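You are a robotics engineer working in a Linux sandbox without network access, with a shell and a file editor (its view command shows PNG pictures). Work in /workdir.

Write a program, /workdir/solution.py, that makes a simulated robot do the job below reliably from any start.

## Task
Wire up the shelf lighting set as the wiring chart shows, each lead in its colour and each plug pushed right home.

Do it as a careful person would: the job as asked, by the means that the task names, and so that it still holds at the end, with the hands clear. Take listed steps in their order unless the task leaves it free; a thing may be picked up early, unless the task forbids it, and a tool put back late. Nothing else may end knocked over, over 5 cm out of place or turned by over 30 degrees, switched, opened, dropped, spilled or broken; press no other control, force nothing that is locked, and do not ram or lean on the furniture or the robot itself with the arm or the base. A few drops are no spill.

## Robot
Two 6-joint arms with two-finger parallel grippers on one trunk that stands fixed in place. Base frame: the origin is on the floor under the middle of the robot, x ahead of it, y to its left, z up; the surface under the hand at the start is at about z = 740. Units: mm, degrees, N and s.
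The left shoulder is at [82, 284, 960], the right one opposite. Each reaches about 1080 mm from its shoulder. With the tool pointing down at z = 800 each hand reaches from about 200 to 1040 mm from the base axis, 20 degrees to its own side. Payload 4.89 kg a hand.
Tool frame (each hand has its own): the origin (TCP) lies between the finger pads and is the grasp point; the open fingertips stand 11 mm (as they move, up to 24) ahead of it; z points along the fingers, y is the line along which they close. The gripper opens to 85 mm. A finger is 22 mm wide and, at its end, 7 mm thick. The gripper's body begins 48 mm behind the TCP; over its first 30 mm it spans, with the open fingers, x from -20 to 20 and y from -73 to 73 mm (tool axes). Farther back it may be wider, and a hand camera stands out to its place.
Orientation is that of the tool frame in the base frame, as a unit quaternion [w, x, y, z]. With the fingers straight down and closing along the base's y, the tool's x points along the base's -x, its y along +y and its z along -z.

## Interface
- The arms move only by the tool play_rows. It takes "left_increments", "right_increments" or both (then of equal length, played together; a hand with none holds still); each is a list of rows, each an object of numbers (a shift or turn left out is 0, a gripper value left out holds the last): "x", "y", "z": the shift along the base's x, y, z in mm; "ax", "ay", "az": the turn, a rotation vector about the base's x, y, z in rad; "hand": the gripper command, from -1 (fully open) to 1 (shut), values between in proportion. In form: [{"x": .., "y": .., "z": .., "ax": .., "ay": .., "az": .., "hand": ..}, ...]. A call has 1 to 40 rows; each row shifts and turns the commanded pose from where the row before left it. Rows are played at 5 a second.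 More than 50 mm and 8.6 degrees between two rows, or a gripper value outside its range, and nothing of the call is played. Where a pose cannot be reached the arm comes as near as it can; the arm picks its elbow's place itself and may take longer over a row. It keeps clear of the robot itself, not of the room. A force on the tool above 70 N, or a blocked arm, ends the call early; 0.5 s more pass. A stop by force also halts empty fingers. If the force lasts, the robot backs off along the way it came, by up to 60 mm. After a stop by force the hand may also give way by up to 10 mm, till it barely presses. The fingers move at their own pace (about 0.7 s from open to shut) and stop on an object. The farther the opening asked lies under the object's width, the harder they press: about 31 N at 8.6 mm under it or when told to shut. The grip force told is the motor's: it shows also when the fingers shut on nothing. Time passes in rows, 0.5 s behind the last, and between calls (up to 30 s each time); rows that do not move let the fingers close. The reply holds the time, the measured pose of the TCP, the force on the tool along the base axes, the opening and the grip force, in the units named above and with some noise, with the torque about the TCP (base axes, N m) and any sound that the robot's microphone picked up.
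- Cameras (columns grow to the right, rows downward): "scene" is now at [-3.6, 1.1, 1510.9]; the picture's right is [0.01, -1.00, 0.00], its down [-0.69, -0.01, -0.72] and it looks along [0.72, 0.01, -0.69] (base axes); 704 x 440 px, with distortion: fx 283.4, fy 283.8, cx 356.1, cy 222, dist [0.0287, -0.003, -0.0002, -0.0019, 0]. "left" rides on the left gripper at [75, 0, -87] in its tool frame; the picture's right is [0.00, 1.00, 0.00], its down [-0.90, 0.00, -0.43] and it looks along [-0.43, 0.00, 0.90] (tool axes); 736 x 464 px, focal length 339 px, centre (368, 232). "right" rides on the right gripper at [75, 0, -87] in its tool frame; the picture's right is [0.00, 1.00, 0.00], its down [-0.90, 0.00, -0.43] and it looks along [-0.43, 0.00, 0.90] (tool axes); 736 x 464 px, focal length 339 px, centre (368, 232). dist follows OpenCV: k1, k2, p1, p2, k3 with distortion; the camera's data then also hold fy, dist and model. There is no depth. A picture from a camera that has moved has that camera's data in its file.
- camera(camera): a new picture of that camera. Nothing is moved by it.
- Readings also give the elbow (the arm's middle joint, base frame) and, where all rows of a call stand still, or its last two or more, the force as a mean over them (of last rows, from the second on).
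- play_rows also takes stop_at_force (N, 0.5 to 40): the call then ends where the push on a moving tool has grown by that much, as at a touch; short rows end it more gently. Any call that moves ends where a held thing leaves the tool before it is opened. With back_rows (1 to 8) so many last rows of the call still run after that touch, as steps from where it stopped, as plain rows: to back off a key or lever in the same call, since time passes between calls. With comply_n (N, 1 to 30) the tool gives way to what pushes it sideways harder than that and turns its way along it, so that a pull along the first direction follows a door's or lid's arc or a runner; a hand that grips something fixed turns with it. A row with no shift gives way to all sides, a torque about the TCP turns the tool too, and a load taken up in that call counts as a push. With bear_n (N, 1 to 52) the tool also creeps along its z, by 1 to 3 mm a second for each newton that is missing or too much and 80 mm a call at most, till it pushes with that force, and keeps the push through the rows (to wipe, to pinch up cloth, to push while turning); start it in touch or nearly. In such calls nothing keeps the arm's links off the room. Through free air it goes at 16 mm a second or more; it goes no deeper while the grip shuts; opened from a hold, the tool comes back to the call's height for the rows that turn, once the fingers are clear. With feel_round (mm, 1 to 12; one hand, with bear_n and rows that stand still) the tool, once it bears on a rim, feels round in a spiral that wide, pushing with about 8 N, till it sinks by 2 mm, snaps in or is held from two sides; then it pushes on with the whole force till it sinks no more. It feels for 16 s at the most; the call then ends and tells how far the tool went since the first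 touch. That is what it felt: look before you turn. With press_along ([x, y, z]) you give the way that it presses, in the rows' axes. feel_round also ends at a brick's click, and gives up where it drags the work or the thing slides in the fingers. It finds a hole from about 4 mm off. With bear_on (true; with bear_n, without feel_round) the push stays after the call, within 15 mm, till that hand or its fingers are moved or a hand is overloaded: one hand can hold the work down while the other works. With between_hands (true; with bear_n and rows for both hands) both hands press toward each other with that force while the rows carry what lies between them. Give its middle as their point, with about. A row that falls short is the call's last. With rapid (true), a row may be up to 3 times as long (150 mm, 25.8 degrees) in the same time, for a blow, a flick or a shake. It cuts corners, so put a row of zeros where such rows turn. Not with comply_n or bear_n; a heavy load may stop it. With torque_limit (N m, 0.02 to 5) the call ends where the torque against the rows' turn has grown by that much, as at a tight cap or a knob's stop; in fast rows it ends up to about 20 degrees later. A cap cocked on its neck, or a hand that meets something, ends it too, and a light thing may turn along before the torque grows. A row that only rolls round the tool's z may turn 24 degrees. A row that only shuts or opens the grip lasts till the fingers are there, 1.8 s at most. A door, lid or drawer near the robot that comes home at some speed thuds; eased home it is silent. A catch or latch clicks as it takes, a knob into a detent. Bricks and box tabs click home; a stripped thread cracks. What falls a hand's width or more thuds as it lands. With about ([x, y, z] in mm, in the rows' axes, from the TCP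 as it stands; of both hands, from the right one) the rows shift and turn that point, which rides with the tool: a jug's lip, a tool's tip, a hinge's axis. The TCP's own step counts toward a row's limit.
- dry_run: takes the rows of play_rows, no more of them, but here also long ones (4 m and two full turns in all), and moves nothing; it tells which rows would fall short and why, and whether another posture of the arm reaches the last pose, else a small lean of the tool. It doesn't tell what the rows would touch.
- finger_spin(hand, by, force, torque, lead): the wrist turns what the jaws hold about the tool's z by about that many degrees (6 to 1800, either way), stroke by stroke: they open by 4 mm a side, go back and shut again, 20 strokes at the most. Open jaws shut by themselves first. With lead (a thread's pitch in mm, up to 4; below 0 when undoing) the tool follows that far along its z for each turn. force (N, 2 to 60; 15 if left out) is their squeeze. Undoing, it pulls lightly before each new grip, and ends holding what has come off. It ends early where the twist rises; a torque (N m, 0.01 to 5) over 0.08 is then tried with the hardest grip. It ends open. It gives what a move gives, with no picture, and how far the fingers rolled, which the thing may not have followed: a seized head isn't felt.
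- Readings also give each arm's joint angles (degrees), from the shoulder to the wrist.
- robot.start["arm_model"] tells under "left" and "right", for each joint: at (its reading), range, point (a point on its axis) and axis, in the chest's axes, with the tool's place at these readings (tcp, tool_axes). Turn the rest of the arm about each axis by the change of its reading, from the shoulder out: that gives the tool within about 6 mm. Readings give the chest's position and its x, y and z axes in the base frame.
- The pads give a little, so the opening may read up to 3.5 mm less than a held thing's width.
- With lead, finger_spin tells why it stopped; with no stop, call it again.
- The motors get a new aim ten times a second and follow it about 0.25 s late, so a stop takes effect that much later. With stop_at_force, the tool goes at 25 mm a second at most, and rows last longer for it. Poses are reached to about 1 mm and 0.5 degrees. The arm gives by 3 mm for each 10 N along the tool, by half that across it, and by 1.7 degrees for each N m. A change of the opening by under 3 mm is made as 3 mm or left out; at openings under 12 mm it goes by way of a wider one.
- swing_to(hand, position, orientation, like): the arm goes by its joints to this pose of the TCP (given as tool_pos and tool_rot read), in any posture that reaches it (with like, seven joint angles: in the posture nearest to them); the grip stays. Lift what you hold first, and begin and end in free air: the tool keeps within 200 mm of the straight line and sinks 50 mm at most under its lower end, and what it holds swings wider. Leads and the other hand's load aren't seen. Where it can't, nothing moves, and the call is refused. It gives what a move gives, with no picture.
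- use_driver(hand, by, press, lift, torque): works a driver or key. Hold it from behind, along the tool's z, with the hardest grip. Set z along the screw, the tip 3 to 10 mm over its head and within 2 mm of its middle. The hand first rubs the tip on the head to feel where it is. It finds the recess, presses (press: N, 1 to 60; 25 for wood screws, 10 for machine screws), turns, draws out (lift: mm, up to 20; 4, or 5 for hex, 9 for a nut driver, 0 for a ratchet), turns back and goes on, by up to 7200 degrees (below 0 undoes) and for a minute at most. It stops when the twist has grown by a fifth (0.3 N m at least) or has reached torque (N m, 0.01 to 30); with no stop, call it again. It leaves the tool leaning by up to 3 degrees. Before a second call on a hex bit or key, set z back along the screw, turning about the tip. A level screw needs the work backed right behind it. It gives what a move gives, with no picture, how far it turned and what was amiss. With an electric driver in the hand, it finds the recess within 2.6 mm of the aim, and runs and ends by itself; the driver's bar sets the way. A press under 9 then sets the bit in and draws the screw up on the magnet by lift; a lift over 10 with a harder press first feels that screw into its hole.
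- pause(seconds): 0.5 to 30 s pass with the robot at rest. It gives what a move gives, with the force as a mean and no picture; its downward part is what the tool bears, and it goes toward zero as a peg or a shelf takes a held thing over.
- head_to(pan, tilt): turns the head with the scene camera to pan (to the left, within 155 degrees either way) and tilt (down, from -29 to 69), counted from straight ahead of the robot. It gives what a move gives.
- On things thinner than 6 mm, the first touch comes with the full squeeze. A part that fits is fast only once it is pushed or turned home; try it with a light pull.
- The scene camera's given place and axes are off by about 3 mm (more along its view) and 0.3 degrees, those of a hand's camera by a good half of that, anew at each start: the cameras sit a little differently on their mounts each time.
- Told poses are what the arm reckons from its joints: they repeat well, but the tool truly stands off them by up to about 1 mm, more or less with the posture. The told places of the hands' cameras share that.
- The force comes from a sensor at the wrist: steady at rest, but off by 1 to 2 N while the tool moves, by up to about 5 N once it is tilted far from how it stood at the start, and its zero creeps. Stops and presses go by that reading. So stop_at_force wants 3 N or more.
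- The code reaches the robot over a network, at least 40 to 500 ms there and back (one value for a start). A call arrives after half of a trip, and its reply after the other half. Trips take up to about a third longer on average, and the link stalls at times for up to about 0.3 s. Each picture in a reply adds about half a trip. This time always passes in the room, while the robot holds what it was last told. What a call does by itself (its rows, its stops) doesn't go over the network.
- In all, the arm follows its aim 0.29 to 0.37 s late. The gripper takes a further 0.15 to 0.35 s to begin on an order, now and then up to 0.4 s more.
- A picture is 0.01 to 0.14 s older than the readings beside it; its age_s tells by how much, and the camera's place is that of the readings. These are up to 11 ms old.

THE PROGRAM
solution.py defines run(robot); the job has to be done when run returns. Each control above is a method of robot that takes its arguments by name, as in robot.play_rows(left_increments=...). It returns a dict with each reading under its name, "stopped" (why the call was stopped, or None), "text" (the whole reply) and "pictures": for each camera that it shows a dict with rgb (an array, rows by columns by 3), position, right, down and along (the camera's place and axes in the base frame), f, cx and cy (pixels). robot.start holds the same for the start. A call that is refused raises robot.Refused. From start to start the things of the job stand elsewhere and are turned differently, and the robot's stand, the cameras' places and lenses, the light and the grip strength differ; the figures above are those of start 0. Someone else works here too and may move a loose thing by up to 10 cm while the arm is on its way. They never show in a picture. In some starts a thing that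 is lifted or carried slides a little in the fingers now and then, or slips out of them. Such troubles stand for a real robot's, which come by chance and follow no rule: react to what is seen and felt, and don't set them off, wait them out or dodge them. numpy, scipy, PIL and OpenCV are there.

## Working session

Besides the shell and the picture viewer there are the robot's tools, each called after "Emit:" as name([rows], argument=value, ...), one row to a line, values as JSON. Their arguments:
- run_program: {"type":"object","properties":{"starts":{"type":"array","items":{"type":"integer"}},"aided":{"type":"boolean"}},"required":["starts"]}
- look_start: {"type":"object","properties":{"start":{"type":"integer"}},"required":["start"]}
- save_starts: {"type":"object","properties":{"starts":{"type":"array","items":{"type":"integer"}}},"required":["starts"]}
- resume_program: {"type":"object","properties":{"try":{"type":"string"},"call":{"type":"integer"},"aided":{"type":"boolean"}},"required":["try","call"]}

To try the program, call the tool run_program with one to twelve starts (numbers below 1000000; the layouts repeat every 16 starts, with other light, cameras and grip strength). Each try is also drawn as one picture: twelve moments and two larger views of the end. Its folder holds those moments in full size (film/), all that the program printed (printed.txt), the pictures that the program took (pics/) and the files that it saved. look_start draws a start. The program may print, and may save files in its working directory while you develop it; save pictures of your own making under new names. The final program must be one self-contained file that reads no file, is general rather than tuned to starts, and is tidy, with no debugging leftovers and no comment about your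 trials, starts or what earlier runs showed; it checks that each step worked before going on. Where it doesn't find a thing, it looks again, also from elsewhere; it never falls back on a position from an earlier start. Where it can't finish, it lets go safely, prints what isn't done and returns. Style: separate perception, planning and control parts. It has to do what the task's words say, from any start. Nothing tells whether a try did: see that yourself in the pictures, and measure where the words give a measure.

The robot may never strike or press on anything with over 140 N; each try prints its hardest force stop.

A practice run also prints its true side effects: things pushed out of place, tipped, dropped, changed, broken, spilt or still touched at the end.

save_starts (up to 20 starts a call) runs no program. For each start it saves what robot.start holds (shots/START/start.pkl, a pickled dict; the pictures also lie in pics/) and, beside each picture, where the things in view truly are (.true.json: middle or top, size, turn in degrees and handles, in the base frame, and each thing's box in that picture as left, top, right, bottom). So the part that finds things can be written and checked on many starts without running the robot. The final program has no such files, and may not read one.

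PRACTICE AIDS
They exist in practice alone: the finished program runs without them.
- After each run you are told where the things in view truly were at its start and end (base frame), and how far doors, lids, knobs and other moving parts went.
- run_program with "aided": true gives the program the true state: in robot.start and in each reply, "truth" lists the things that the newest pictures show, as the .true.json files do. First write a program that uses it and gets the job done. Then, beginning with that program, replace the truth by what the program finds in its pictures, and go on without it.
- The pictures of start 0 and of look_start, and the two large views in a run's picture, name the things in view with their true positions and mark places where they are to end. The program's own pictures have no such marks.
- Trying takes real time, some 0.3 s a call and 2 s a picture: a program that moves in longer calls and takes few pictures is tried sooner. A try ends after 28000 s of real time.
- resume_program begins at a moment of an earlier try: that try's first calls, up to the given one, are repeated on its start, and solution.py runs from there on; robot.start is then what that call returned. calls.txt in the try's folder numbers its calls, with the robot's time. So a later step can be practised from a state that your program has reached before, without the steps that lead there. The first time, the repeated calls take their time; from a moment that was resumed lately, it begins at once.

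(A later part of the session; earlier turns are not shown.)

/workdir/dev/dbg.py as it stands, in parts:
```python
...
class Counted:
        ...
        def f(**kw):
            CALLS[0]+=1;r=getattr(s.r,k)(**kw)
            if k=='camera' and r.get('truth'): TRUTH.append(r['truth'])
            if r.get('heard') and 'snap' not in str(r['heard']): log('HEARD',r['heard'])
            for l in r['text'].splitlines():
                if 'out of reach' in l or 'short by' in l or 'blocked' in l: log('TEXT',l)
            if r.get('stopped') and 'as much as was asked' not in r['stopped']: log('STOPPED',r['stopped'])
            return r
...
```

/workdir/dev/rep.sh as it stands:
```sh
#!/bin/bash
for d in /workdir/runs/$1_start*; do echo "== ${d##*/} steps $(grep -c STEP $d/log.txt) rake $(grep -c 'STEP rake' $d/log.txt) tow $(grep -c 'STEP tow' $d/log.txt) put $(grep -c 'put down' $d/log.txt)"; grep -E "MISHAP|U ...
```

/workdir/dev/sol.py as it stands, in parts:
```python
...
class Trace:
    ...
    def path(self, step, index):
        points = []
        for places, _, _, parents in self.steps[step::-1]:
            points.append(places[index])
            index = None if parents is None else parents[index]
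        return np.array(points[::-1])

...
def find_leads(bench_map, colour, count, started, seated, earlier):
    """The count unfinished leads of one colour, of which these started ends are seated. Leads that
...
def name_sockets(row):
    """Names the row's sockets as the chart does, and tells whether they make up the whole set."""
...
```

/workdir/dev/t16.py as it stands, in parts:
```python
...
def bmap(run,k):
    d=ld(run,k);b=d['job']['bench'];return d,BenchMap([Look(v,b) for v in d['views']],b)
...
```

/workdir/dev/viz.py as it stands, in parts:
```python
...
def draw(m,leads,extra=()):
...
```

Emit:
run_program(starts=[1,2,3,4,5,6,8,9], aided=true)

```text
start 1: the program crashed; ended at 33 s after 27 calls; force stops 0; side effects: none; picture: runs/013_start1/film.png
truly, at the start (base frame, mm): red lead middle [636.0, 61.0, 743.0]; red plug middle [645.0, 322.0, 746.0], turned -2.0 degrees; red plug middle [626.0, -200.0, 746.0], turned 178.0 degrees; yellow lead middle [751.0, 142.0, 743.0]; yellow plug middle [776.0, 402.0, 746.0], turned -7.0 degrees; yellow plug middle [738.0, -114.0, 746.0], turned -169.0 degrees; blue lead middle [823.0, 150.0, 743.0]; blue plug middle [863.0, 410.0, 746.0], turned -9.0 degrees; blue plug middle [784.0, -111.0, 746.0], turned 171.0 degrees; white lead middle [757.0, -9.0, 744.0]; white plug middle [752.0, 252.0, 748.0], turned 3.0 degrees; white plug middle [751.0, -270.0, 746.0], turned -180.0 degrees; white lead middle [711.0, -46.0, 743.0]; white plug middle [703.0, 215.0, 746.0], turned 2.0 degrees; white plug middle [718.0, -307.0, 746.0], turned -178.0 degrees; white lead middle [774.0, -114.0, 743.0]
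truly, at the end (base frame, mm): red lead middle [636.0, 61.0, 743.0]; red plug middle [645.0, 322.0, 746.0], turned -2.0 degrees; red plug middle [626.0, -200.0, 746.0], turned 178.0 degrees; yellow lead middle [751.0, 142.0, 743.0]; yellow plug middle [776.0, 402.0, 746.0], turned -7.0 degrees; yellow plug middle [738.0, -114.0, 746.0], turned -169.0 degrees; blue lead middle [823.0, 150.0, 743.0]; blue plug middle [863.0, 410.0, 746.0], turned -9.0 degrees; blue plug middle [784.0, -111.0, 746.0], turned 171.0 degrees; white lead middle [757.0, -9.0, 744.0]; white plug middle [752.0, 252.0, 748.0], turned 3.0 degrees; white plug middle [751.0, -270.0, 746.0], turned -180.0 degrees; white lead middle [711.0, -46.0, 743.0]; white plug middle [703.0, 215.0, 746.0], turned 2.0 degrees; white plug middle [718.0, -307.0, 746.0], turned -178.0 degrees; white lead middle [774.0, -114.0, 743.0]
Traceback (most recent call last):
  File "solution.py", line 3, in run
    def run(robot): sol.run(dbg.Counted(robot))
                    ~~~~~~~^^^^^^^^^^^^^^^^^^^^
  File "/workdir/dev/sol.py", line 1985, in run
    Job(robot).run()
    ~~~~~~~~~~~~~~^^
  File "/workdir/dev/sol.py", line 1977, in run
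    self.work()
    ~~~~~~~~~^^
  File "/workdir/dev/sol.py", line 1954, in work
    bench_map = self.survey(np.array([0.0, 30.0 * idle * (-1) ** idle, 0.0]))
  File "/workdir/dev/sol.py", line 1857, in survey
    log("survey", [(lead.colour[0], len(lead.ends), round(min(lead.sureness, 99))) for lead in self.leads], bench_map=bench_map, leads=self.leads, job=self)
    ~~~^^^^^^^^^^^^^^^^^^^^^^^^^^^^^^^^^^^^^^^^^^^^^^^^^^^^^^^^^^^^^^^^^^^^^^^^^^^^^^^^^^^^^^^^^^^^^^^^^^^^^^^^^^^^^^^^^^^^^^^^^^^^^^^^^^^^^^^^^^^^^^^^^^^^^
  File "/workdir/dev/dbg.py", line 26, in log
    cv2.imwrite(tag+'.jpg',viz.draw(bench_map,leads)[...,::-1])
                           ~~~~~~~~^^^^^^^^^^^^^^^^^
  File "/workdir/dev/viz.py", line 13, in draw
    for p in P(l.path): cv2.circle(im,tuple(int(x) for x in p),1,c,-1)
               ^^^^^^
AttributeError: 'Lead' object has no attribute 'path'. Did you mean: 'paths'?

start 2: the program crashed; ended at 49 s after 27 calls; force stops 0; side effects: none; picture: runs/013_start2/film.png
truly, at the start (base frame, mm): red lead middle [681.0, -34.0, 744.0]; red plug middle [717.0, 217.0, 746.0], turned -3.0 degrees; red plug middle [664.0, -290.0, 746.0], turned 168.0 degrees; yellow lead middle [856.0, -38.0, 743.0]; yellow plug middle [843.0, 223.0, 746.0], turned 2.0 degrees; yellow plug middle [869.0, -299.0, 746.0], turned -176.0 degrees; blue lead middle [856.0, 82.0, 743.0]; blue plug middle [862.0, 344.0, 746.0], turned 0.0 degrees; blue plug middle [849.0, -179.0, 748.0], turned -174.0 degrees; white lead middle [652.0, -140.0, 743.0]; white plug middle [657.0, 121.0, 746.0], turned -1.0 degrees; white plug middle [647.0, -401.0, 746.0], turned 179.0 degrees; white lead middle [683.0, -117.0, 743.0]; white plug middle [696.0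, 138.0, 747.0], turned -19.0 degrees; white plug middle [694.0, -371.0, 746.0], turned 166.0 degrees; white lead middle [791.0, -218.0, 743.0]
truly, at the end (base frame, mm): red lead middle [681.0, -34.0, 744.0]; red plug middle [717.0, 217.0, 746.0], turned -3.0 degrees; red plug middle [664.0, -290.0, 746.0], turned 168.0 degrees; yellow lead middle [856.0, -38.0, 743.0]; yellow plug middle [843.0, 223.0, 746.0], turned 2.0 degrees; yellow plug middle [869.0, -299.0, 746.0], turned -176.0 degrees; blue lead middle [856.0, 82.0, 743.0]; blue plug middle [862.0, 344.0, 746.0], turned 0.0 degrees; blue plug middle [849.0, -179.0, 748.0], turned -174.0 degrees; white lead middle [652.0, -140.0, 743.0]; white plug middle [657.0, 121.0, 746.0], turned -1.0 degrees; white plug middle [647.0, -401.0, 746.0], turned 179.0 degrees; white lead middle [683.0, -117.0, 743.0]; white plug middle [696.0, 138.0, 747.0], turned -19.0 degrees; white plug middle [694.0, -371.0, 746.0], turned 166.0 degrees; white lead middle [791.0, -218.0, 743.0]
Traceback (most recent call last):
  File "solution.py", line 3, in run
    def run(robot): sol.run(dbg.Counted(robot))
                    ~~~~~~~^^^^^^^^^^^^^^^^^^^^
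  File "/workdir/dev/sol.py", line 1985, in run
    Job(robot).run()
    ~~~~~~~~~~~~~~^^
  File "/workdir/dev/sol.py", line 1977, in run
    self.work()
    ~~~~~~~~~^^
  File "/workdir/dev/sol.py", line 1954, in work
    bench_map = self.survey(np.array([0.0, 30.0 * idle * (-1) ** idle, 0.0]))
  File "/workdir/dev/sol.py", line 1857, in survey
    log("survey", [(lead.colour[0], len(lead.ends), round(min(lead.sureness, 99))) for lead in self.leads], bench_map=bench_map, leads=self.leads, job=self)
    ~~~^^^^^^^^^^^^^^^^^^^^^^^^^^^^^^^^^^^^^^^^^^^^^^^^^^^^^^^^^^^^^^^^^^^^^^^^^^^^^^^^^^^^^^^^^^^^^^^^^^^^^^^^^^^^^^^^^^^^^^^^^^^^^^^^^^^^^^^^^^^^^^^^^^^^^
  File "/workdir/dev/dbg.py", line 26, in log
    cv2.imwrite(tag+'.jpg',viz.draw(bench_map,leads)[...,::-1])
                           ~~~~~~~~^^^^^^^^^^^^^^^^^
  File "/workdir/dev/viz.py", line 13, in draw
    for p in P(l.path): cv2.circle(im,tuple(int(x) for x in p),1,c,-1)
               ^^^^^^
AttributeError: 'Lead' object has no attribute 'path'. Did you mean: 'paths'?

start 3: the program crashed; ended at 28 s after 27 calls; force stops 0; side effects: none; picture: runs/013_start3/film.png
truly, at the start (base frame, mm): red lead middle [678.0, 207.0, 743.0]; red plug middle [693.0, 466.0, 746.0], turned -3.0 degrees; red plug middle [670.0, -53.0, 746.0], turned 178.0 degrees; yellow lead middle [682.0, 120.0, 744.0]; yellow plug middle [685.0, 382.0, 749.0], turned -4.0 degrees; yellow plug middle [678.0, -143.0, 748.0], turned 179.0 degrees; blue lead middle [821.0, 208.0, 743.0]; blue plug middle [762.0, 464.0, 746.0], turned 12.0 degrees; blue plug middle [880.0, -46.0, 746.0], turned 179.0 degrees; white lead middle [650.0, 43.0, 743.0]; white plug middle [643.0, 304.0, 746.0], turned 2.0 degrees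; white plug middle [656.0, -218.0, 746.0], turned -178.0 degrees; white lead middle [693.0, -28.0, 743.0]; white plug middle [711.0, 232.0, 746.0], turned -6.0 degrees; white plug middle [685.0, -289.0, 746.0], turned -178.0 degrees; white lead middle [795.0, 96.0, 743.0]
truly, at the end (base frame, mm): red lead middle [678.0, 207.0, 743.0]; red plug middle [693.0, 466.0, 746.0], turned -3.0 degrees; red plug middle [670.0, -53.0, 746.0], turned 178.0 degrees; yellow lead middle [682.0, 120.0, 744.0]; yellow plug middle [685.0, 382.0, 749.0], turned -4.0 degrees; yellow plug middle [678.0, -143.0, 748.0], turned 179.0 degrees; blue lead middle [821.0, 208.0, 743.0]; blue plug middle [762.0, 464.0, 746.0], turned 12.0 degrees; blue plug middle [880.0, -46.0, 746.0], turned 179.0 degrees; white lead middle [650.0, 43.0, 743.0]; white plug middle [643.0, 304.0, 746.0], turned 2.0 degrees; white plug middle [656.0, -218.0, 746.0], turned -178.0 degrees; white lead middle [693.0, -28.0, 743.0]; white plug middle [711.0, 232.0, 746.0], turned -6.0 degrees; white plug middle [685.0, -289.0, 746.0], turned -178.0 degrees; white lead middle [795.0, 96.0, 743.0]
Traceback (most recent call last):
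  File "solution.py", line 3, in run
    def run(robot): sol.run(dbg.Counted(robot))
                    ~~~~~~~^^^^^^^^^^^^^^^^^^^^
  File "/workdir/dev/sol.py", line 1985, in run
    Job(robot).run()
    ~~~~~~~~~~~~~~^^
  File "/workdir/dev/sol.py", line 1977, in run
    self.work()
    ~~~~~~~~~^^
  File "/workdir/dev/sol.py", line 1954, in work
    bench_map = self.survey(np.array([0.0, 30.0 * idle * (-1) ** idle, 0.0]))
  File "/workdir/dev/sol.py", line 1857, in survey
    log("survey", [(lead.colour[0], len(lead.ends), round(min(lead.sureness, 99))) for lead in self.leads], bench_map=bench_map, leads=self.leads, job=self)
    ~~~^^^^^^^^^^^^^^^^^^^^^^^^^^^^^^^^^^^^^^^^^^^^^^^^^^^^^^^^^^^^^^^^^^^^^^^^^^^^^^^^^^^^^^^^^^^^^^^^^^^^^^^^^^^^^^^^^^^^^^^^^^^^^^^^^^^^^^^^^^^^^^^^^^^^^
  File "/workdir/dev/dbg.py", line 26, in log
    cv2.imwrite(tag+'.jpg',viz.draw(bench_map,leads)[...,::-1])
                           ~~~~~~~~^^^^^^^^^^^^^^^^^
  File "/workdir/dev/viz.py", line 13, in draw
    for p in P(l.path): cv2.circle(im,tuple(int(x) for x in p),1,c,-1)
               ^^^^^^
AttributeError: 'Lead' object has no attribute 'path'. Did you mean: 'paths'?

start 4: the program crashed; ended at 39 s after 27 calls; force stops 0; side effects: none; picture: runs/013_start4/film.png
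truly, at the start (base frame, mm): red lead middle [686.0, 151.0, 743.0]; red plug middle [696.0, 412.0, 746.0], turned -3.0 degrees; red plug middle [677.0, -111.0, 746.0], turned 177.0 degrees; yellow lead middle [797.0, 127.0, 743.0]; yellow plug middle [845.0, 384.0, 746.0], turned 1.0 degrees; yellow plug middle [738.0, -128.0, 746.0], turned 175.0 degrees; blue lead middle [833.0, 142.0, 743.0]; blue plug middle [794.0, 402.0, 746.0], turned 9.0 degrees; blue plug middle [878.0, -117.0, 746.0], turned -176.0 degrees; white lead middle [642.0, -73.0, 743.0]; white plug middle [654.0, 188.0, 746.0], turned -3.0 degrees; white plug middle [630.0, -334.0, 746.0], turned 177.0 degrees; white lead middle [740.0, 16.0, 745.0]; white plug middle [703.0, 273.0, 746.0], turned 12.0 degrees; white plug middle [813.0, -230.0, 748.0], turned -148.0 degrees; white lead middle [822.0, -91.0, 743.0]
truly, at the end (base frame, mm): red lead middle [686.0, 151.0, 743.0]; red plug middle [696.0, 412.0, 746.0], turned -3.0 degrees; red plug middle [677.0, -111.0, 746.0], turned 177.0 degrees; yellow lead middle [797.0, 127.0, 743.0]; yellow plug middle [845.0, 384.0, 746.0], turned 1.0 degrees; yellow plug middle [738.0, -128.0, 746.0], turned 175.0 degrees; blue lead middle [833.0, 142.0, 743.0]; blue plug middle [794.0, 402.0, 746.0], turned 9.0 degrees; blue plug middle [878.0, -117.0, 746.0], turned -176.0 degrees; white lead middle [642.0, -73.0, 743.0]; white plug middle [654.0, 188.0, 746.0], turned -3.0 degrees; white plug middle [630.0, -334.0, 746.0], turned 177.0 degrees; white lead middle [740.0, 16.0, 745.0]; white plug middle [703.0, 273.0, 746.0], turned 12.0 degrees; white plug middle [813.0, -230.0, 748.0], turned -148.0 degrees; white lead middle [822.0, -91.0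, 743.0]
Traceback (most recent call last):
  File "solution.py", line 3, in run
    def run(robot): sol.run(dbg.Counted(robot))
                    ~~~~~~~^^^^^^^^^^^^^^^^^^^^
  File "/workdir/dev/sol.py", line 1985, in run
    Job(robot).run()
    ~~~~~~~~~~~~~~^^
  File "/workdir/dev/sol.py", line 1977, in run
    self.work()
    ~~~~~~~~~^^
  File "/workdir/dev/sol.py", line 1954, in work
    bench_map = self.survey(np.array([0.0, 30.0 * idle * (-1) ** idle, 0.0]))
  File "/workdir/dev/sol.py", line 1857, in survey
    log("survey", [(lead.colour[0], len(lead.ends), round(min(lead.sureness, 99))) for lead in self.leads], bench_map=bench_map, leads=self.leads, job=self)
    ~~~^^^^^^^^^^^^^^^^^^^^^^^^^^^^^^^^^^^^^^^^^^^^^^^^^^^^^^^^^^^^^^^^^^^^^^^^^^^^^^^^^^^^^^^^^^^^^^^^^^^^^^^^^^^^^^^^^^^^^^^^^^^^^^^^^^^^^^^^^^^^^^^^^^^^^
  File "/workdir/dev/dbg.py", line 26, in log
    cv2.imwrite(tag+'.jpg',viz.draw(bench_map,leads)[...,::-1])
                           ~~~~~~~~^^^^^^^^^^^^^^^^^
  File "/workdir/dev/viz.py", line 13, in draw
    for p in P(l.path): cv2.circle(im,tuple(int(x) for x in p),1,c,-1)
               ^^^^^^
AttributeError: 'Lead' object has no attribute 'path'. Did you mean: 'paths'?

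start 5: the program crashed; ended at 32 s after 27 calls; force stops 0; side effects: none; picture: runs/013_start5/film.png
truly, at the start (base frame, mm): red lead middle [685.0, -22.0, 743.0]; red plug middle [705.0, 237.0, 746.0], turned -1.0 degrees; red plug middle [678.0, -281.0, 748.0], turned -172.0 degrees; yellow lead middle [757.0, 97.0, 743.0]; yellow plug middle [787.0, 358.0, 746.0], turned -8.0 degrees; yellow plug middle [733.0, -166.0, 749.0], turned 174.0 degrees; blue lead middle [823.0, 30.0, 745.0]; blue plug middle [858.0, 288.0, 746.0], turned 179.0 degrees; blue plug middle [807.0, -225.0, 746.0], turned 19.0 degrees; white lead middle [682.0, -4.0, 743.0]; white plug middle [643.0, 251.0, 746.0], turned -3.0 degrees; white plug middle [740.0, -257.0, 746.0], turned -169.0 degrees; white lead middle [709.0, -192.0, 744.0]; white plug middle [716.0, 58.0, 747.0], turned 22.0 degrees; white plug middle [680.0, -448.0, 746.0], turned 176.0 degrees; white lead middle [817.0, -37.0, 743.0]
truly, at the end (base frame, mm): red lead middle [685.0, -22.0, 743.0]; red plug middle [705.0, 237.0, 746.0], turned -1.0 degrees; red plug middle [678.0, -281.0, 748.0], turned -172.0 degrees; yellow lead middle [757.0, 97.0, 743.0]; yellow plug middle [787.0, 358.0, 746.0], turned -8.0 degrees; yellow plug middle [733.0, -166.0, 749.0], turned 174.0 degrees; blue lead middle [823.0, 30.0, 745.0]; blue plug middle [858.0, 288.0, 746.0], turned 179.0 degrees; blue plug middle [807.0, -225.0, 746.0], turned 19.0 degrees; white lead middle [682.0, -4.0, 743.0]; white plug middle [643.0, 251.0, 746.0], turned -3.0 degrees; white plug middle [740.0, -257.0, 746.0], turned -169.0 degrees; white lead middle [709.0, -192.0, 744.0]; white plug middle [716.0, 58.0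, 747.0], turned 22.0 degrees; white plug middle [680.0, -448.0, 746.0], turned 176.0 degrees; white lead middle [817.0, -37.0, 743.0]
Traceback (most recent call last):
  File "solution.py", line 3, in run
    def run(robot): sol.run(dbg.Counted(robot))
                    ~~~~~~~^^^^^^^^^^^^^^^^^^^^
  File "/workdir/dev/sol.py", line 1985, in run
    Job(robot).run()
    ~~~~~~~~~~~~~~^^
  File "/workdir/dev/sol.py", line 1977, in run
    self.work()
    ~~~~~~~~~^^
  File "/workdir/dev/sol.py", line 1954, in work
    bench_map = self.survey(np.array([0.0, 30.0 * idle * (-1) ** idle, 0.0]))
  File "/workdir/dev/sol.py", line 1857, in survey
    log("survey", [(lead.colour[0], len(lead.ends), round(min(lead.sureness, 99))) for lead in self.leads], bench_map=bench_map, leads=self.leads, job=self)
    ~~~^^^^^^^^^^^^^^^^^^^^^^^^^^^^^^^^^^^^^^^^^^^^^^^^^^^^^^^^^^^^^^^^^^^^^^^^^^^^^^^^^^^^^^^^^^^^^^^^^^^^^^^^^^^^^^^^^^^^^^^^^^^^^^^^^^^^^^^^^^^^^^^^^^^^^
  File "/workdir/dev/dbg.py", line 26, in log
    cv2.imwrite(tag+'.jpg',viz.draw(bench_map,leads)[...,::-1])
                           ~~~~~~~~^^^^^^^^^^^^^^^^^
  File "/workdir/dev/viz.py", line 13, in draw
    for p in P(l.path): cv2.circle(im,tuple(int(x) for x in p),1,c,-1)
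               ^^^^^^
AttributeError: 'Lead' object has no attribute 'path'. Did you mean: 'paths'?

start 6: the program crashed; ended at 34 s after 27 calls; force stops 0; side effects: none; picture: runs/013_start6/film.png
truly, at the start (base frame, mm): red lead middle [682.0, 58.0, 743.0]; red plug middle [691.0, 319.0, 746.0], turned -2.0 degrees; red plug middle [672.0, -203.0, 746.0], turned 178.0 degrees; yellow lead middle [772.0, 97.0, 743.0]; yellow plug middle [809.0, 358.0, 746.0], turned -12.0 degrees; yellow plug middle [739.0, -165.0, 746.0], turned 173.0 degrees; blue lead middle [792.0, -29.0, 743.0]; blue plug middle [799.0, 234.0, 746.0], turned 3.0 degrees; blue plug middle [784.0, -292.0, 746.0], turned 178.0 degrees; white lead middle [651.0, -108.0, 743.0]; white plug middle [655.0, 153.0, 746.0], turned -1.0 degrees; white plug middle [647.0, -369.0, 746.0], turned 179.0 degrees; white lead middle [716.0, -105.0, 743.0]; white plug middle [715.0, 156.0, 746.0], turned 0.0 degrees; white plug middle [716.0, -366.0, 746.0], turned -180.0 degrees; white lead middle [768.0, -165.0, 743.0]
truly, at the end (base frame, mm): red lead middle [682.0, 58.0, 743.0]; red plug middle [691.0, 319.0, 746.0], turned -2.0 degrees; red plug middle [672.0, -203.0, 746.0], turned 178.0 degrees; yellow lead middle [772.0, 97.0, 743.0]; yellow plug middle [809.0, 358.0, 746.0], turned -12.0 degrees; yellow plug middle [739.0, -165.0, 746.0], turned 173.0 degrees; blue lead middle [792.0, -29.0, 743.0]; blue plug middle [799.0, 234.0, 746.0], turned 3.0 degrees; blue plug middle [784.0, -292.0, 746.0], turned 178.0 degrees; white lead middle [651.0, -108.0, 743.0]; white plug middle [655.0, 153.0, 746.0], turned -1.0 degrees; white plug middle [647.0, -369.0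, 746.0], turned 179.0 degrees; white lead middle [716.0, -105.0, 743.0]; white plug middle [715.0, 156.0, 746.0], turned 0.0 degrees; white plug middle [716.0, -366.0, 746.0], turned -180.0 degrees; white lead middle [768.0, -165.0, 743.0]
Traceback (most recent call last):
  File "solution.py", line 3, in run
    def run(robot): sol.run(dbg.Counted(robot))
                    ~~~~~~~^^^^^^^^^^^^^^^^^^^^
  File "/workdir/dev/sol.py", line 1985, in run
    Job(robot).run()
    ~~~~~~~~~~~~~~^^
  File "/workdir/dev/sol.py", line 1977, in run
    self.work()
    ~~~~~~~~~^^
  File "/workdir/dev/sol.py", line 1954, in work
    bench_map = self.survey(np.array([0.0, 30.0 * idle * (-1) ** idle, 0.0]))
  File "/workdir/dev/sol.py", line 1857, in survey
    log("survey", [(lead.colour[0], len(lead.ends), round(min(lead.sureness, 99))) for lead in self.leads], bench_map=bench_map, leads=self.leads, job=self)
    ~~~^^^^^^^^^^^^^^^^^^^^^^^^^^^^^^^^^^^^^^^^^^^^^^^^^^^^^^^^^^^^^^^^^^^^^^^^^^^^^^^^^^^^^^^^^^^^^^^^^^^^^^^^^^^^^^^^^^^^^^^^^^^^^^^^^^^^^^^^^^^^^^^^^^^^^
  File "/workdir/dev/dbg.py", line 26, in log
    cv2.imwrite(tag+'.jpg',viz.draw(bench_map,leads)[...,::-1])
                           ~~~~~~~~^^^^^^^^^^^^^^^^^
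  File "/workdir/dev/viz.py", line 13, in draw
    for p in P(l.path): cv2.circle(im,tuple(int(x) for x in p),1,c,-1)
               ^^^^^^
AttributeError: 'Lead' object has no attribute 'path'. Did you mean: 'paths'?

start 8: the program crashed; ended at 30 s after 27 calls; force stops 0; side effects: none; picture: runs/013_start8/film.png
truly, at the start (base frame, mm): red lead middle [773.0, 192.0, 743.0]; red plug middle [767.0, 451.0, 746.0], turned -1.0 degrees; red plug middle [782.0, -68.0, 746.0], turned -179.0 degrees; yellow lead middle [747.0, 85.0, 743.0]; yellow plug middle [754.0, 348.0, 746.0], turned -3.0 degrees; yellow plug middle [751.0, -178.0, 746.0], turned 180.0 degrees; blue lead middle [760.0, 109.0, 744.0]; blue plug middle [810.0, 360.0, 746.0], turned -12.0 degrees; blue plug middle [681.0, -134.0, 746.0], turned 168.0 degrees; white lead middle [653.0, 14.0, 743.0]; white plug middle [640.0, 275.0, 746.0], turned 3.0 degrees; white plug middle [667.0, -247.0, 746.0], turned -177.0 degrees; white lead middle [723.0, -51.0, 743.0]; white plug middle [712.0, 205.0, 746.0], turned -11.0 degrees; white plug middle [722.0, -310.0, 746.0], turned -176.0 degrees; white lead middle [766.0, -92.0, 743.0]
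truly, at the end (base frame, mm): red lead middle [773.0, 192.0, 743.0]; red plug middle [767.0, 451.0, 746.0], turned -1.0 degrees; red plug middle [782.0, -68.0, 746.0], turned -179.0 degrees; yellow lead middle [747.0, 85.0, 743.0]; yellow plug middle [754.0, 348.0, 746.0], turned -3.0 degrees; yellow plug middle [751.0, -178.0, 746.0], turned 180.0 degrees; blue lead middle [760.0, 109.0, 744.0]; blue plug middle [810.0, 360.0, 746.0], turned -12.0 degrees; blue plug middle [681.0, -134.0, 746.0], turned 168.0 degrees; white lead middle [653.0, 14.0, 743.0]; white plug middle [640.0, 275.0, 746.0], turned 3.0 degrees; white plug middle [667.0, -247.0, 746.0], turned -177.0 degrees; white lead middle [723.0, -51.0, 743.0]; white plug middle [712.0, 205.0, 746.0], turned -11.0 degrees; white plug middle [722.0, -310.0, 746.0], turned -176.0 degrees; white lead middle [766.0, -92.0, 743.0]
Traceback (most recent call last):
  File "solution.py", line 3, in run
    def run(robot): sol.run(dbg.Counted(robot))
                    ~~~~~~~^^^^^^^^^^^^^^^^^^^^
  File "/workdir/dev/sol.py", line 1985, in run
    Job(robot).run()
    ~~~~~~~~~~~~~~^^
  File "/workdir/dev/sol.py", line 1977, in run
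    self.work()
    ~~~~~~~~~^^
  File "/workdir/dev/sol.py", line 1954, in work
    bench_map = self.survey(np.array([0.0, 30.0 * idle * (-1) ** idle, 0.0]))
  File "/workdir/dev/sol.py", line 1857, in survey
    log("survey", [(lead.colour[0], len(lead.ends), round(min(lead.sureness, 99))) for lead in self.leads], bench_map=bench_map, leads=self.leads, job=self)
    ~~~^^^^^^^^^^^^^^^^^^^^^^^^^^^^^^^^^^^^^^^^^^^^^^^^^^^^^^^^^^^^^^^^^^^^^^^^^^^^^^^^^^^^^^^^^^^^^^^^^^^^^^^^^^^^^^^^^^^^^^^^^^^^^^^^^^^^^^^^^^^^^^^^^^^^^
  File "/workdir/dev/dbg.py", line 26, in log
    cv2.imwrite(tag+'.jpg',viz.draw(bench_map,leads)[...,::-1])
                           ~~~~~~~~^^^^^^^^^^^^^^^^^
  File "/workdir/dev/viz.py", line 13, in draw
    for p in P(l.path): cv2.circle(im,tuple(int(x) for x in p),1,c,-1)
               ^^^^^^
AttributeError: 'Lead' object has no attribute 'path'. Did you mean: 'paths'?

start 9: the program crashed; ended at 33 s after 27 calls; force stops 0; side effects: none; picture: runs/013_start9/film.png
truly, at the start (base frame, mm): red lead middle [709.0, 219.0, 743.0]; red plug middle [733.0, 478.0, 746.0], turned -5.0 degrees; red plug middle [684.0, -41.0, 746.0], turned 175.0 degrees; yellow lead middle [784.0, 100.0, 744.0]; yellow plug middle [720.0, 355.0, 750.0], turned 18.0 degrees; yellow plug middle [825.0, -159.0, 746.0], turned -176.0 degrees; blue lead middle [783.0, 52.0, 743.0]; blue plug middle [779.0, 310.0, 746.0], turned 18.0 degrees; blue plug middle [788.0, -208.0, 746.0], turned -179.0 degrees; white lead middle [643.0, 11.0, 743.0]; white plug middle [655.0, 272.0, 746.0], turned -3.0 degrees; white plug middle [631.0, -250.0, 746.0], turned 177.0 degrees; white lead middle [712.0, -82.0, 743.0]; white plug middle [718.0,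 179.0, 748.0], turned -3.0 degrees; white plug middle [709.0, -343.0, 746.0], turned 179.0 degrees; white lead middle [838.0, 14.0, 743.0]
truly, at the end (base frame, mm): red lead middle [709.0, 219.0, 743.0]; red plug middle [733.0, 478.0, 746.0], turned -5.0 degrees; red plug middle [684.0, -41.0, 746.0], turned 175.0 degrees; yellow lead middle [784.0, 100.0, 744.0]; yellow plug middle [720.0, 355.0, 750.0], turned 18.0 degrees; yellow plug middle [825.0, -159.0, 746.0], turned -176.0 degrees; blue lead middle [783.0, 52.0, 743.0]; blue plug middle [779.0, 310.0, 746.0], turned 18.0 degrees; blue plug middle [788.0, -208.0, 746.0], turned -179.0 degrees; white lead middle [643.0, 11.0, 743.0]; white plug middle [655.0, 272.0, 746.0], turned -3.0 degrees; white plug middle [631.0, -250.0, 746.0], turned 177.0 degrees; white lead middle [712.0, -82.0, 743.0]; white plug middle [718.0, 179.0, 748.0], turned -3.0 degrees; white plug middle [709.0, -343.0, 746.0], turned 179.0 degrees; white lead middle [838.0, 14.0, 743.0]
Traceback (most recent call last):
  File "solution.py", line 3, in run
    def run(robot): sol.run(dbg.Counted(robot))
                    ~~~~~~~^^^^^^^^^^^^^^^^^^^^
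  File "/workdir/dev/sol.py", line 1985, in run
    Job(robot).run()
    ~~~~~~~~~~~~~~^^
  File "/workdir/dev/sol.py", line 1977, in run
    self.work()
    ~~~~~~~~~^^
  File "/workdir/dev/sol.py", line 1954, in work
    bench_map = self.survey(np.array([0.0, 30.0 * idle * (-1) ** idle, 0.0]))
  File "/workdir/dev/sol.py", line 1857, in survey
    log("survey", [(lead.colour[0], len(lead.ends), round(min(lead.sureness, 99))) for lead in self.leads], bench_map=bench_map, leads=self.leads, job=self)
    ~~~^^^^^^^^^^^^^^^^^^^^^^^^^^^^^^^^^^^^^^^^^^^^^^^^^^^^^^^^^^^^^^^^^^^^^^^^^^^^^^^^^^^^^^^^^^^^^^^^^^^^^^^^^^^^^^^^^^^^^^^^^^^^^^^^^^^^^^^^^^^^^^^^^^^^^
  File "/workdir/dev/dbg.py", line 26, in log
    cv2.imwrite(tag+'.jpg',viz.draw(bench_map,leads)[...,::-1])
                           ~~~~~~~~^^^^^^^^^^^^^^^^^
  File "/workdir/dev/viz.py", line 13, in draw
    for p in P(l.path): cv2.circle(im,tuple(int(x) for x in p),1,c,-1)
               ^^^^^^
AttributeError: 'Lead' object has no attribute 'path'. Did you mean: 'paths'?
```

```bash
cd /workdir/dev; ./rep.sh 013
```

```text
== 013_start1 steps 0 rake 0 tow 0 put 0
== 013_start2 steps 0 rake 0 tow 0 put 0
== 013_start3 steps 0 rake 0 tow 0 put 0
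== 013_start4 steps 0 rake 0 tow 0 put 0
== 013_start5 steps 0 rake 0 tow 0 put 0
== 013_start6 steps 0 rake 0 tow 0 put 0
== 013_start8 steps 0 rake 0 tow 0 put 0
== 013_start9 steps 0 rake 0 tow 0 put 0
```

```bash
cd /workdir/dev; sed -i 's/for p in P(l.path):/for p in P(np.vstack(l.paths)):/' viz.py; cat > build.sh <<'F'
#!/bin/bash
cd /workdir/dev; (cat src/00_head.py; echo "from dbg import log"; cat src/[1-9]*.py) > sol.py
cat > ../solution.py <<'G'
import sys; sys.path.insert(0,'/workdir/dev')
import sol,dbg
def run(robot): dbg.guarded(lambda: sol.run(dbg.Counted(robot)))
G
python -m pyflakes sol.py 2>/dev/null
F
cat >> dbg.py <<'F'
def guarded(f):
    import io,contextlib,traceback
    out=io.StringIO()
    try:
        with contextlib.redirect_stdout(out): f()
    except Exception as e:
        F.write('CRASH '+traceback.format_exc());print('CRASH',repr(e))
    F.write(out.getvalue());F.flush();t=out.getvalue()
    print('done %d, not done %d'%(t.count('Done:'),t.count('Not done')))
F
sed -i 's/NO |HEARD/NO |CRASH|Giving|HEARD/' rep.sh; ./build.sh; rm -rf ../runs/013_*; python -c "import pyflakes" ; python - <<'F'
from t16 import *
import viz
d,m=bmap('011_13',25);j=d['job']
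L=find_leads(m,'white',2,[j['seated'][-1]],j['seated'],[]);viz.draw(m,L)
for s in m.bench.row.sockets: s.name=''
print(name_sockets(m.bench.row),[s.name for s in m.bench.row.sockets])
F
```

```text
True ['DRIVER', 'SENSOR', 'DIMMER', 'POWER', 'SENSE', 'DIM', 'channel 1', 'channel 2', 'channel 3', 'channel 4', 'LIGHT A', 'LIGHT B', 'LIGHT C', 'LIGHT D']Traceback (most recent call last):
  File "<string>", line 1, in <module>
    import pyflakes
ModuleNotFoundError: No module named 'pyflakes'
```

Emit:
run_program(starts=[1,2,3,4,5,6,8,9], aided=true)

```text
start 1: the program ran to its end; ended at 1597 s after 983 calls; force stops 0; side effects: none; picture: runs/014_start1/film.png
truly, at the start (base frame, mm): red lead middle [636.0, 61.0, 743.0]; red plug middle [645.0, 322.0, 746.0], turned -2.0 degrees; red plug middle [626.0, -200.0, 746.0], turned 178.0 degrees; yellow lead middle [751.0, 142.0, 743.0]; yellow plug middle [776.0, 402.0, 746.0], turned -7.0 degrees; yellow plug middle [738.0, -114.0, 746.0], turned -169.0 degrees; blue lead middle [823.0, 150.0, 743.0]; blue plug middle [863.0, 410.0, 746.0], turned -9.0 degrees; blue plug middle [784.0, -111.0, 746.0], turned 171.0 degrees; white lead middle [757.0, -9.0, 744.0]; white plug middle [752.0, 252.0, 748.0], turned 3.0 degrees; white plug middle [751.0, -270.0, 746.0], turned -180.0 degrees; white lead middle [711.0, -46.0, 743.0]; white plug middle [703.0, 215.0, 746.0], turned 2.0 degrees; white plug middle [718.0, -307.0, 746.0], turned -178.0 degrees; white lead middle [774.0, -114.0, 743.0]
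truly, at the end (base frame, mm): red lead middle [758.0, 244.0, 751.0]; red plug middle [881.0, 375.0, 764.0], turned -90.0 degrees; red plug middle [881.0, 105.0, 764.0], turned -90.0 degrees; yellow lead middle [755.0, 193.0, 749.0]; yellow plug middle [883.0, 285.0, 764.0], turned -90.0 degrees; yellow plug middle [883.0, 70.0, 764.0], turned -90.0 degrees; blue lead middle [750.0, 116.0, 750.0]; blue plug middle [883.0, 195.0, 764.0], turned -90.0 degrees; blue plug middle [883.0, 35.0, 764.0], turned -90.0 degrees; white lead middle [779.0, -145.0, 752.0]; white plug middle [881.0, 0.0, 764.0], turned -90.0 degrees; white plug middle [881.0, -328.0, 764.0], turned -90.0 degrees; white lead middle [757.0, -68.0, 751.0]; white plug middle [881.0, -35.0, 764.0], turned -91.0 degrees; white plug middle [881.0, -180.0, 764.0], turned -90.0 degrees; white lead middle [759.0, -177.0, 749.0]
done 7, not done 0

start 2: the program ran to its end; ended at 1458 s after 676 calls; force stops 0; side effects: none; picture: runs/014_start2/film.png
truly, at the start (base frame, mm): red lead middle [681.0, -34.0, 744.0]; red plug middle [717.0, 217.0, 746.0], turned -3.0 degrees; red plug middle [664.0, -290.0, 746.0], turned 168.0 degrees; yellow lead middle [856.0, -38.0, 743.0]; yellow plug middle [843.0, 223.0, 746.0], turned 2.0 degrees; yellow plug middle [869.0, -299.0, 746.0], turned -176.0 degrees; blue lead middle [856.0, 82.0, 743.0]; blue plug middle [862.0, 344.0, 746.0], turned 0.0 degrees; blue plug middle [849.0, -179.0, 748.0], turned -174.0 degrees; white lead middle [652.0, -140.0, 743.0]; white plug middle [657.0, 121.0, 746.0], turned -1.0 degrees; white plug middle [647.0, -401.0, 746.0], turned 179.0 degrees; white lead middle [683.0, -117.0, 743.0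]; white plug middle [696.0, 138.0, 747.0], turned -19.0 degrees; white plug middle [694.0, -371.0, 746.0], turned 166.0 degrees; white lead middle [791.0, -218.0, 743.0]
truly, at the end (base frame, mm): red lead middle [758.0, 188.0, 751.0]; red plug middle [881.0, 325.0, 764.0], turned -90.0 degrees; red plug middle [881.0, 55.0, 764.0], turned -90.0 degrees; yellow lead middle [759.0, 212.0, 747.0]; yellow plug middle [883.0, 235.0, 764.0], turned -90.0 degrees; yellow plug middle [828.0, 31.0, 747.0], turned -131.0 degrees; blue lead middle [779.0, 133.0, 751.0]; blue plug middle [883.0, 145.0, 764.0], turned -90.0 degrees; blue plug middle [883.0, -15.0, 764.0], turned -85.0 degrees; white lead middle [769.0, -218.0, 753.0]; white plug middle [881.0, -50.0, 765.0], turned -90.0 degrees; white plug middle [881.0, -378.0, 764.0], turned -90.0 degrees; white lead middle [747.0, -162.0, 749.0]; white plug middle [881.0, -85.0, 764.0], turned -90.0 degrees; white plug middle [881.0, -230.0, 764.0], turned -90.0 degrees; white lead middle [749.0, -217.0, 749.0]
done 6, not done 1

start 3: the program ran to its end; ended at 1299 s after 825 calls; force stops 1, the hardest at 70 N; side effects: none; picture: runs/014_start3/film.png
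truly, at the start (base frame, mm): red lead middle [678.0, 207.0, 743.0]; red plug middle [693.0, 466.0, 746.0], turned -3.0 degrees; red plug middle [670.0, -53.0, 746.0], turned 178.0 degrees; yellow lead middle [682.0, 120.0, 744.0]; yellow plug middle [685.0, 382.0, 749.0], turned -4.0 degrees; yellow plug middle [678.0, -143.0, 748.0], turned 179.0 degrees; blue lead middle [821.0, 208.0, 743.0]; blue plug middle [762.0, 464.0, 746.0], turned 12.0 degrees; blue plug middle [880.0, -46.0, 746.0], turned 179.0 degrees; white lead middle [650.0, 43.0, 743.0]; white plug middle [643.0, 304.0, 746.0], turned 2.0 degrees; white plug middle [656.0, -218.0, 746.0], turned -178.0 degrees; white lead middle [693.0, -28.0, 743.0]; white plug middle [711.0, 232.0, 746.0], turned -6.0 degrees; white plug middle [685.0, -289.0, 746.0], turned -178.0 degrees; white lead middle [795.0, 96.0, 743.0]
truly, at the end (base frame, mm): red lead middle [770.0, 303.0, 751.0]; red plug middle [881.0, 425.0, 764.0], turned -90.0 degrees; red plug middle [881.0, 155.0, 764.0], turned -90.0 degrees; yellow lead middle [767.0, 247.0, 750.0]; yellow plug middle [883.0, 335.0, 764.0], turned -90.0 degrees; yellow plug middle [883.0, 120.0, 764.0], turned -90.0 degrees; blue lead middle [758.0, 198.0, 751.0]; blue plug middle [883.0, 245.0, 764.0], turned -90.0 degrees; blue plug middle [883.0, 85.0, 764.0], turned 74.0 degrees; white lead middle [761.0, -15.0, 750.0]; white plug middle [881.0, 15.0, 764.0], turned -91.0 degrees; white plug middle [881.0, -129.0, 764.0], turned -92.0 degrees; white lead middle [794.0, -152.0, 749.0]; white plug middle [881.0, -19.0, 764.0], turned -93.0 degrees; white plug middle [881.0, -352.0, 764.0], turned -91.0 degrees; white lead middle [785.0, -90.0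, 750.0]
done 7, not done 0

start 4: the program ran to its end; ended at 1569 s after 788 calls; force stops 0; side effects: none; picture: runs/014_start4/film.png
truly, at the start (base frame, mm): red lead middle [686.0, 151.0, 743.0]; red plug middle [696.0, 412.0, 746.0], turned -3.0 degrees; red plug middle [677.0, -111.0, 746.0], turned 177.0 degrees; yellow lead middle [797.0, 127.0, 743.0]; yellow plug middle [845.0, 384.0, 746.0], turned 1.0 degrees; yellow plug middle [738.0, -128.0, 746.0], turned 175.0 degrees; blue lead middle [833.0, 142.0, 743.0]; blue plug middle [794.0, 402.0, 746.0], turned 9.0 degrees; blue plug middle [878.0, -117.0, 746.0], turned -176.0 degrees; white lead middle [642.0, -73.0, 743.0]; white plug middle [654.0, 188.0, 746.0], turned -3.0 degrees; white plug middle [630.0, -334.0, 746.0], turned 177.0 degrees; white lead middle [740.0, 16.0, 745.0]; white plug middle [703.0, 273.0, 746.0], turned 12.0 degrees; white plug middle [813.0, -230.0, 748.0], turned -148.0 degrees; white lead middle [822.0, -91.0, 743.0]
truly, at the end (base frame, mm): red lead middle [758.0, 293.0, 750.0]; red plug middle [881.0, 425.0, 764.0], turned -90.0 degrees; red plug middle [881.0, 155.0, 764.0], turned -90.0 degrees; yellow lead middle [766.0, 264.0, 751.0]; yellow plug middle [883.0, 335.0, 764.0], turned -90.0 degrees; yellow plug middle [883.0, 120.0, 764.0], turned -70.0 degrees; blue lead middle [773.0, 222.0, 754.0]; blue plug middle [883.0, 245.0, 764.0], turned -90.0 degrees; blue plug middle [883.0, 85.0, 764.0], turned -86.0 degrees; white lead middle [776.0, -101.0, 748.0]; white plug middle [881.0, 50.0, 764.0], turned -90.0 degrees; white plug middle [881.0, -278.0, 764.0], turned -91.0 degrees; white lead middle [805.0, -159.0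, 749.0]; white plug middle [881.0, -20.0, 764.0], turned -90.0 degrees; white plug middle [881.0, -352.0, 764.0], turned -90.0 degrees; white lead middle [836.0, -83.0, 759.0]
done 7, not done 0

start 5: the program ran to its end; ended at 2172 s after 1292 calls; force stops 0; side effects: none; picture: runs/014_start5/film.png
truly, at the start (base frame, mm): red lead middle [685.0, -22.0, 743.0]; red plug middle [705.0, 237.0, 746.0], turned -1.0 degrees; red plug middle [678.0, -281.0, 748.0], turned -172.0 degrees; yellow lead middle [757.0, 97.0, 743.0]; yellow plug middle [787.0, 358.0, 746.0], turned -8.0 degrees; yellow plug middle [733.0, -166.0, 749.0], turned 174.0 degrees; blue lead middle [823.0, 30.0, 745.0]; blue plug middle [858.0, 288.0, 746.0], turned 179.0 degrees; blue plug middle [807.0, -225.0, 746.0], turned 19.0 degrees; white lead middle [682.0, -4.0, 743.0]; white plug middle [643.0, 251.0, 746.0], turned -3.0 degrees; white plug middle [740.0, -257.0, 746.0], turned -169.0 degrees; white lead middle [709.0, -192.0, 744.0]; white plug middle [716.0, 58.0, 747.0], turned 22.0 degrees; white plug middle [680.0, -448.0, 746.0], turned 176.0 degrees; white lead middle [817.0, -37.0, 743.0]
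truly, at the end (base frame, mm): red lead middle [758.0, 183.0, 750.0]; red plug middle [881.0, 325.0, 764.0], turned -90.0 degrees; red plug middle [881.0, 55.0, 764.0], turned -90.0 degrees; yellow lead middle [766.0, 150.0, 749.0]; yellow plug middle [883.0, 235.0, 764.0], turned -90.0 degrees; yellow plug middle [883.0, 19.0, 764.0], turned -88.0 degrees; blue lead middle [769.0, 119.0, 751.0]; blue plug middle [883.0, 145.0, 764.0], turned 90.0 degrees; blue plug middle [883.0, -15.0, 764.0], turned 90.0 degrees; white lead middle [796.0, -255.0, 750.0]; white plug middle [881.0, -120.0, 764.0], turned -90.0 degrees; white plug middle [881.0, -451.0, 764.0], turned -93.0 degrees; white lead middle [795.0, -145.0, 768.0]; white plug middle [881.0, -85.0, 764.0], turned -85.0 degrees; white plug middle [881.0, -230.0, 765.0], turned 178.0 degrees; white lead middle [837.0, -159.0, 760.0]
done 7, not done 0

start 6: the program ran to its end; ended at 1057 s after 591 calls; force stops 0; side effects: none; picture: runs/014_start6/film.png
truly, at the start (base frame, mm): red lead middle [682.0, 58.0, 743.0]; red plug middle [691.0, 319.0, 746.0], turned -2.0 degrees; red plug middle [672.0, -203.0, 746.0], turned 178.0 degrees; yellow lead middle [772.0, 97.0, 743.0]; yellow plug middle [809.0, 358.0, 746.0], turned -12.0 degrees; yellow plug middle [739.0, -165.0, 746.0], turned 173.0 degrees; blue lead middle [792.0, -29.0, 743.0]; blue plug middle [799.0, 234.0, 746.0], turned 3.0 degrees; blue plug middle [784.0, -292.0, 746.0], turned 178.0 degrees; white lead middle [651.0, -108.0, 743.0]; white plug middle [655.0, 153.0, 746.0], turned -1.0 degrees; white plug middle [647.0, -369.0, 746.0], turned 179.0 degrees; white lead middle [716.0, -105.0, 743.0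]; white plug middle [715.0, 156.0, 746.0], turned 0.0 degrees; white plug middle [716.0, -366.0, 746.0], turned -180.0 degrees; white lead middle [768.0, -165.0, 743.0]
truly, at the end (base frame, mm): red lead middle [758.0, 193.0, 751.0]; red plug middle [881.0, 325.0, 764.0], turned -90.0 degrees; red plug middle [881.0, 55.0, 764.0], turned -90.0 degrees; yellow lead middle [763.0, 161.0, 749.0]; yellow plug middle [883.0, 235.0, 764.0], turned -90.0 degrees; yellow plug middle [883.0, 20.0, 764.0], turned -90.0 degrees; blue lead middle [758.0, 94.0, 752.0]; blue plug middle [883.0, 145.0, 764.0], turned -90.0 degrees; blue plug middle [883.0, -15.0, 764.0], turned 108.0 degrees; white lead middle [769.0, -216.0, 751.0]; white plug middle [881.0, -50.0, 764.0], turned -90.0 degrees; white plug middle [881.0, -378.0, 764.0], turned -90.0 degrees; white lead middle [771.0, -100.0, 750.0]; white plug middle [881.0, -84.0, 764.0], turned -91.0 degrees; white plug middle [881.0, -230.0, 764.0], turned -90.0 degrees; white lead middle [783.0, -189.0, 750.0]
done 7, not done 0

start 8: the program ran to its end; ended at 1110 s after 665 calls; force stops 0; side effects: none; picture: runs/014_start8/film.png
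truly, at the start (base frame, mm): red lead middle [773.0, 192.0, 743.0]; red plug middle [767.0, 451.0, 746.0], turned -1.0 degrees; red plug middle [782.0, -68.0, 746.0], turned -179.0 degrees; yellow lead middle [747.0, 85.0, 743.0]; yellow plug middle [754.0, 348.0, 746.0], turned -3.0 degrees; yellow plug middle [751.0, -178.0, 746.0], turned 180.0 degrees; blue lead middle [760.0, 109.0, 744.0]; blue plug middle [810.0, 360.0, 746.0], turned -12.0 degrees; blue plug middle [681.0, -134.0, 746.0], turned 168.0 degrees; white lead middle [653.0, 14.0, 743.0]; white plug middle [640.0, 275.0, 746.0], turned 3.0 degrees; white plug middle [667.0, -247.0, 746.0], turned -177.0 degrees; white lead middle [723.0, -51.0, 743.0]; white plug middle [712.0, 205.0, 746.0], turned -11.0 degrees; white plug middle [722.0, -310.0, 746.0], turned -176.0 degrees; white lead middle [766.0, -92.0, 743.0]
truly, at the end (base frame, mm): red lead middle [759.0, 295.0, 749.0]; red plug middle [881.0, 425.0, 764.0], turned -90.0 degrees; red plug middle [881.0, 155.0, 764.0], turned -90.0 degrees; yellow lead middle [757.0, 240.0, 748.0]; yellow plug middle [883.0, 335.0, 764.0], turned -90.0 degrees; yellow plug middle [883.0, 120.0, 764.0], turned -90.0 degrees; blue lead middle [749.0, 163.0, 750.0]; blue plug middle [883.0, 245.0, 764.0], turned -90.0 degrees; blue plug middle [883.0, 85.0, 764.0], turned -90.0 degrees; white lead middle [770.0, -108.0, 750.0]; white plug middle [881.0, 50.0, 764.0], turned -90.0 degrees; white plug middle [881.0, -278.0, 764.0], turned -90.0 degrees; white lead middle [772.0, -11.0, 749.0]; white plug middle [881.0, 15.0, 763.0], turned -91.0 degrees; white plug middle [881.0, -130.0, 764.0], turned -90.0 degrees; white lead middle [814.0, -139.0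, 748.0]
done 7, not done 0

start 9: the program ran to its end; ended at 1114 s after 635 calls; force stops 0; side effects: none; picture: runs/014_start9/film.png
truly, at the start (base frame, mm): red lead middle [709.0, 219.0, 743.0]; red plug middle [733.0, 478.0, 746.0], turned -5.0 degrees; red plug middle [684.0, -41.0, 746.0], turned 175.0 degrees; yellow lead middle [784.0, 100.0, 744.0]; yellow plug middle [720.0, 355.0, 750.0], turned 18.0 degrees; yellow plug middle [825.0, -159.0, 746.0], turned -176.0 degrees; blue lead middle [783.0, 52.0, 743.0]; blue plug middle [779.0, 310.0, 746.0], turned 18.0 degrees; blue plug middle [788.0, -208.0, 746.0], turned -179.0 degrees; white lead middle [643.0, 11.0, 743.0]; white plug middle [655.0, 272.0, 746.0], turned -3.0 degrees; white plug middle [631.0, -250.0, 746.0], turned 177.0 degrees; white lead middle [712.0, -82.0, 743.0]; white plug middle [718.0, 179.0, 748.0], turned -3.0 degrees; white plug middle [709.0, -343.0, 746.0], turned 179.0 degrees; white lead middle [838.0, 14.0, 743.0]
truly, at the end (base frame, mm): red lead middle [764.0, 312.0, 749.0]; red plug middle [881.0, 425.0, 763.0], turned -90.0 degrees; red plug middle [881.0, 155.0, 763.0], turned -90.0 degrees; yellow lead middle [766.0, 263.0, 753.0]; yellow plug middle [883.0, 335.0, 764.0], turned -90.0 degrees; yellow plug middle [883.0, 120.0, 764.0], turned -90.0 degrees; blue lead middle [770.0, 178.0, 749.0]; blue plug middle [883.0, 245.0, 764.0], turned -90.0 degrees; blue plug middle [883.0, 85.0, 764.0], turned -90.0 degrees; white lead middle [769.0, -116.0, 750.0]; white plug middle [881.0, 50.0, 764.0], turned -90.0 degrees; white plug middle [881.0, -278.0, 764.0], turned -90.0 degrees; white lead middle [751.0, -57.0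, 748.0]; white plug middle [881.0, 15.0, 764.0], turned -90.0 degrees; white plug middle [881.0, -130.0, 764.0], turned -90.0 degrees; white lead middle [801.0, -149.0, 748.0]
done 7, not done 0
```

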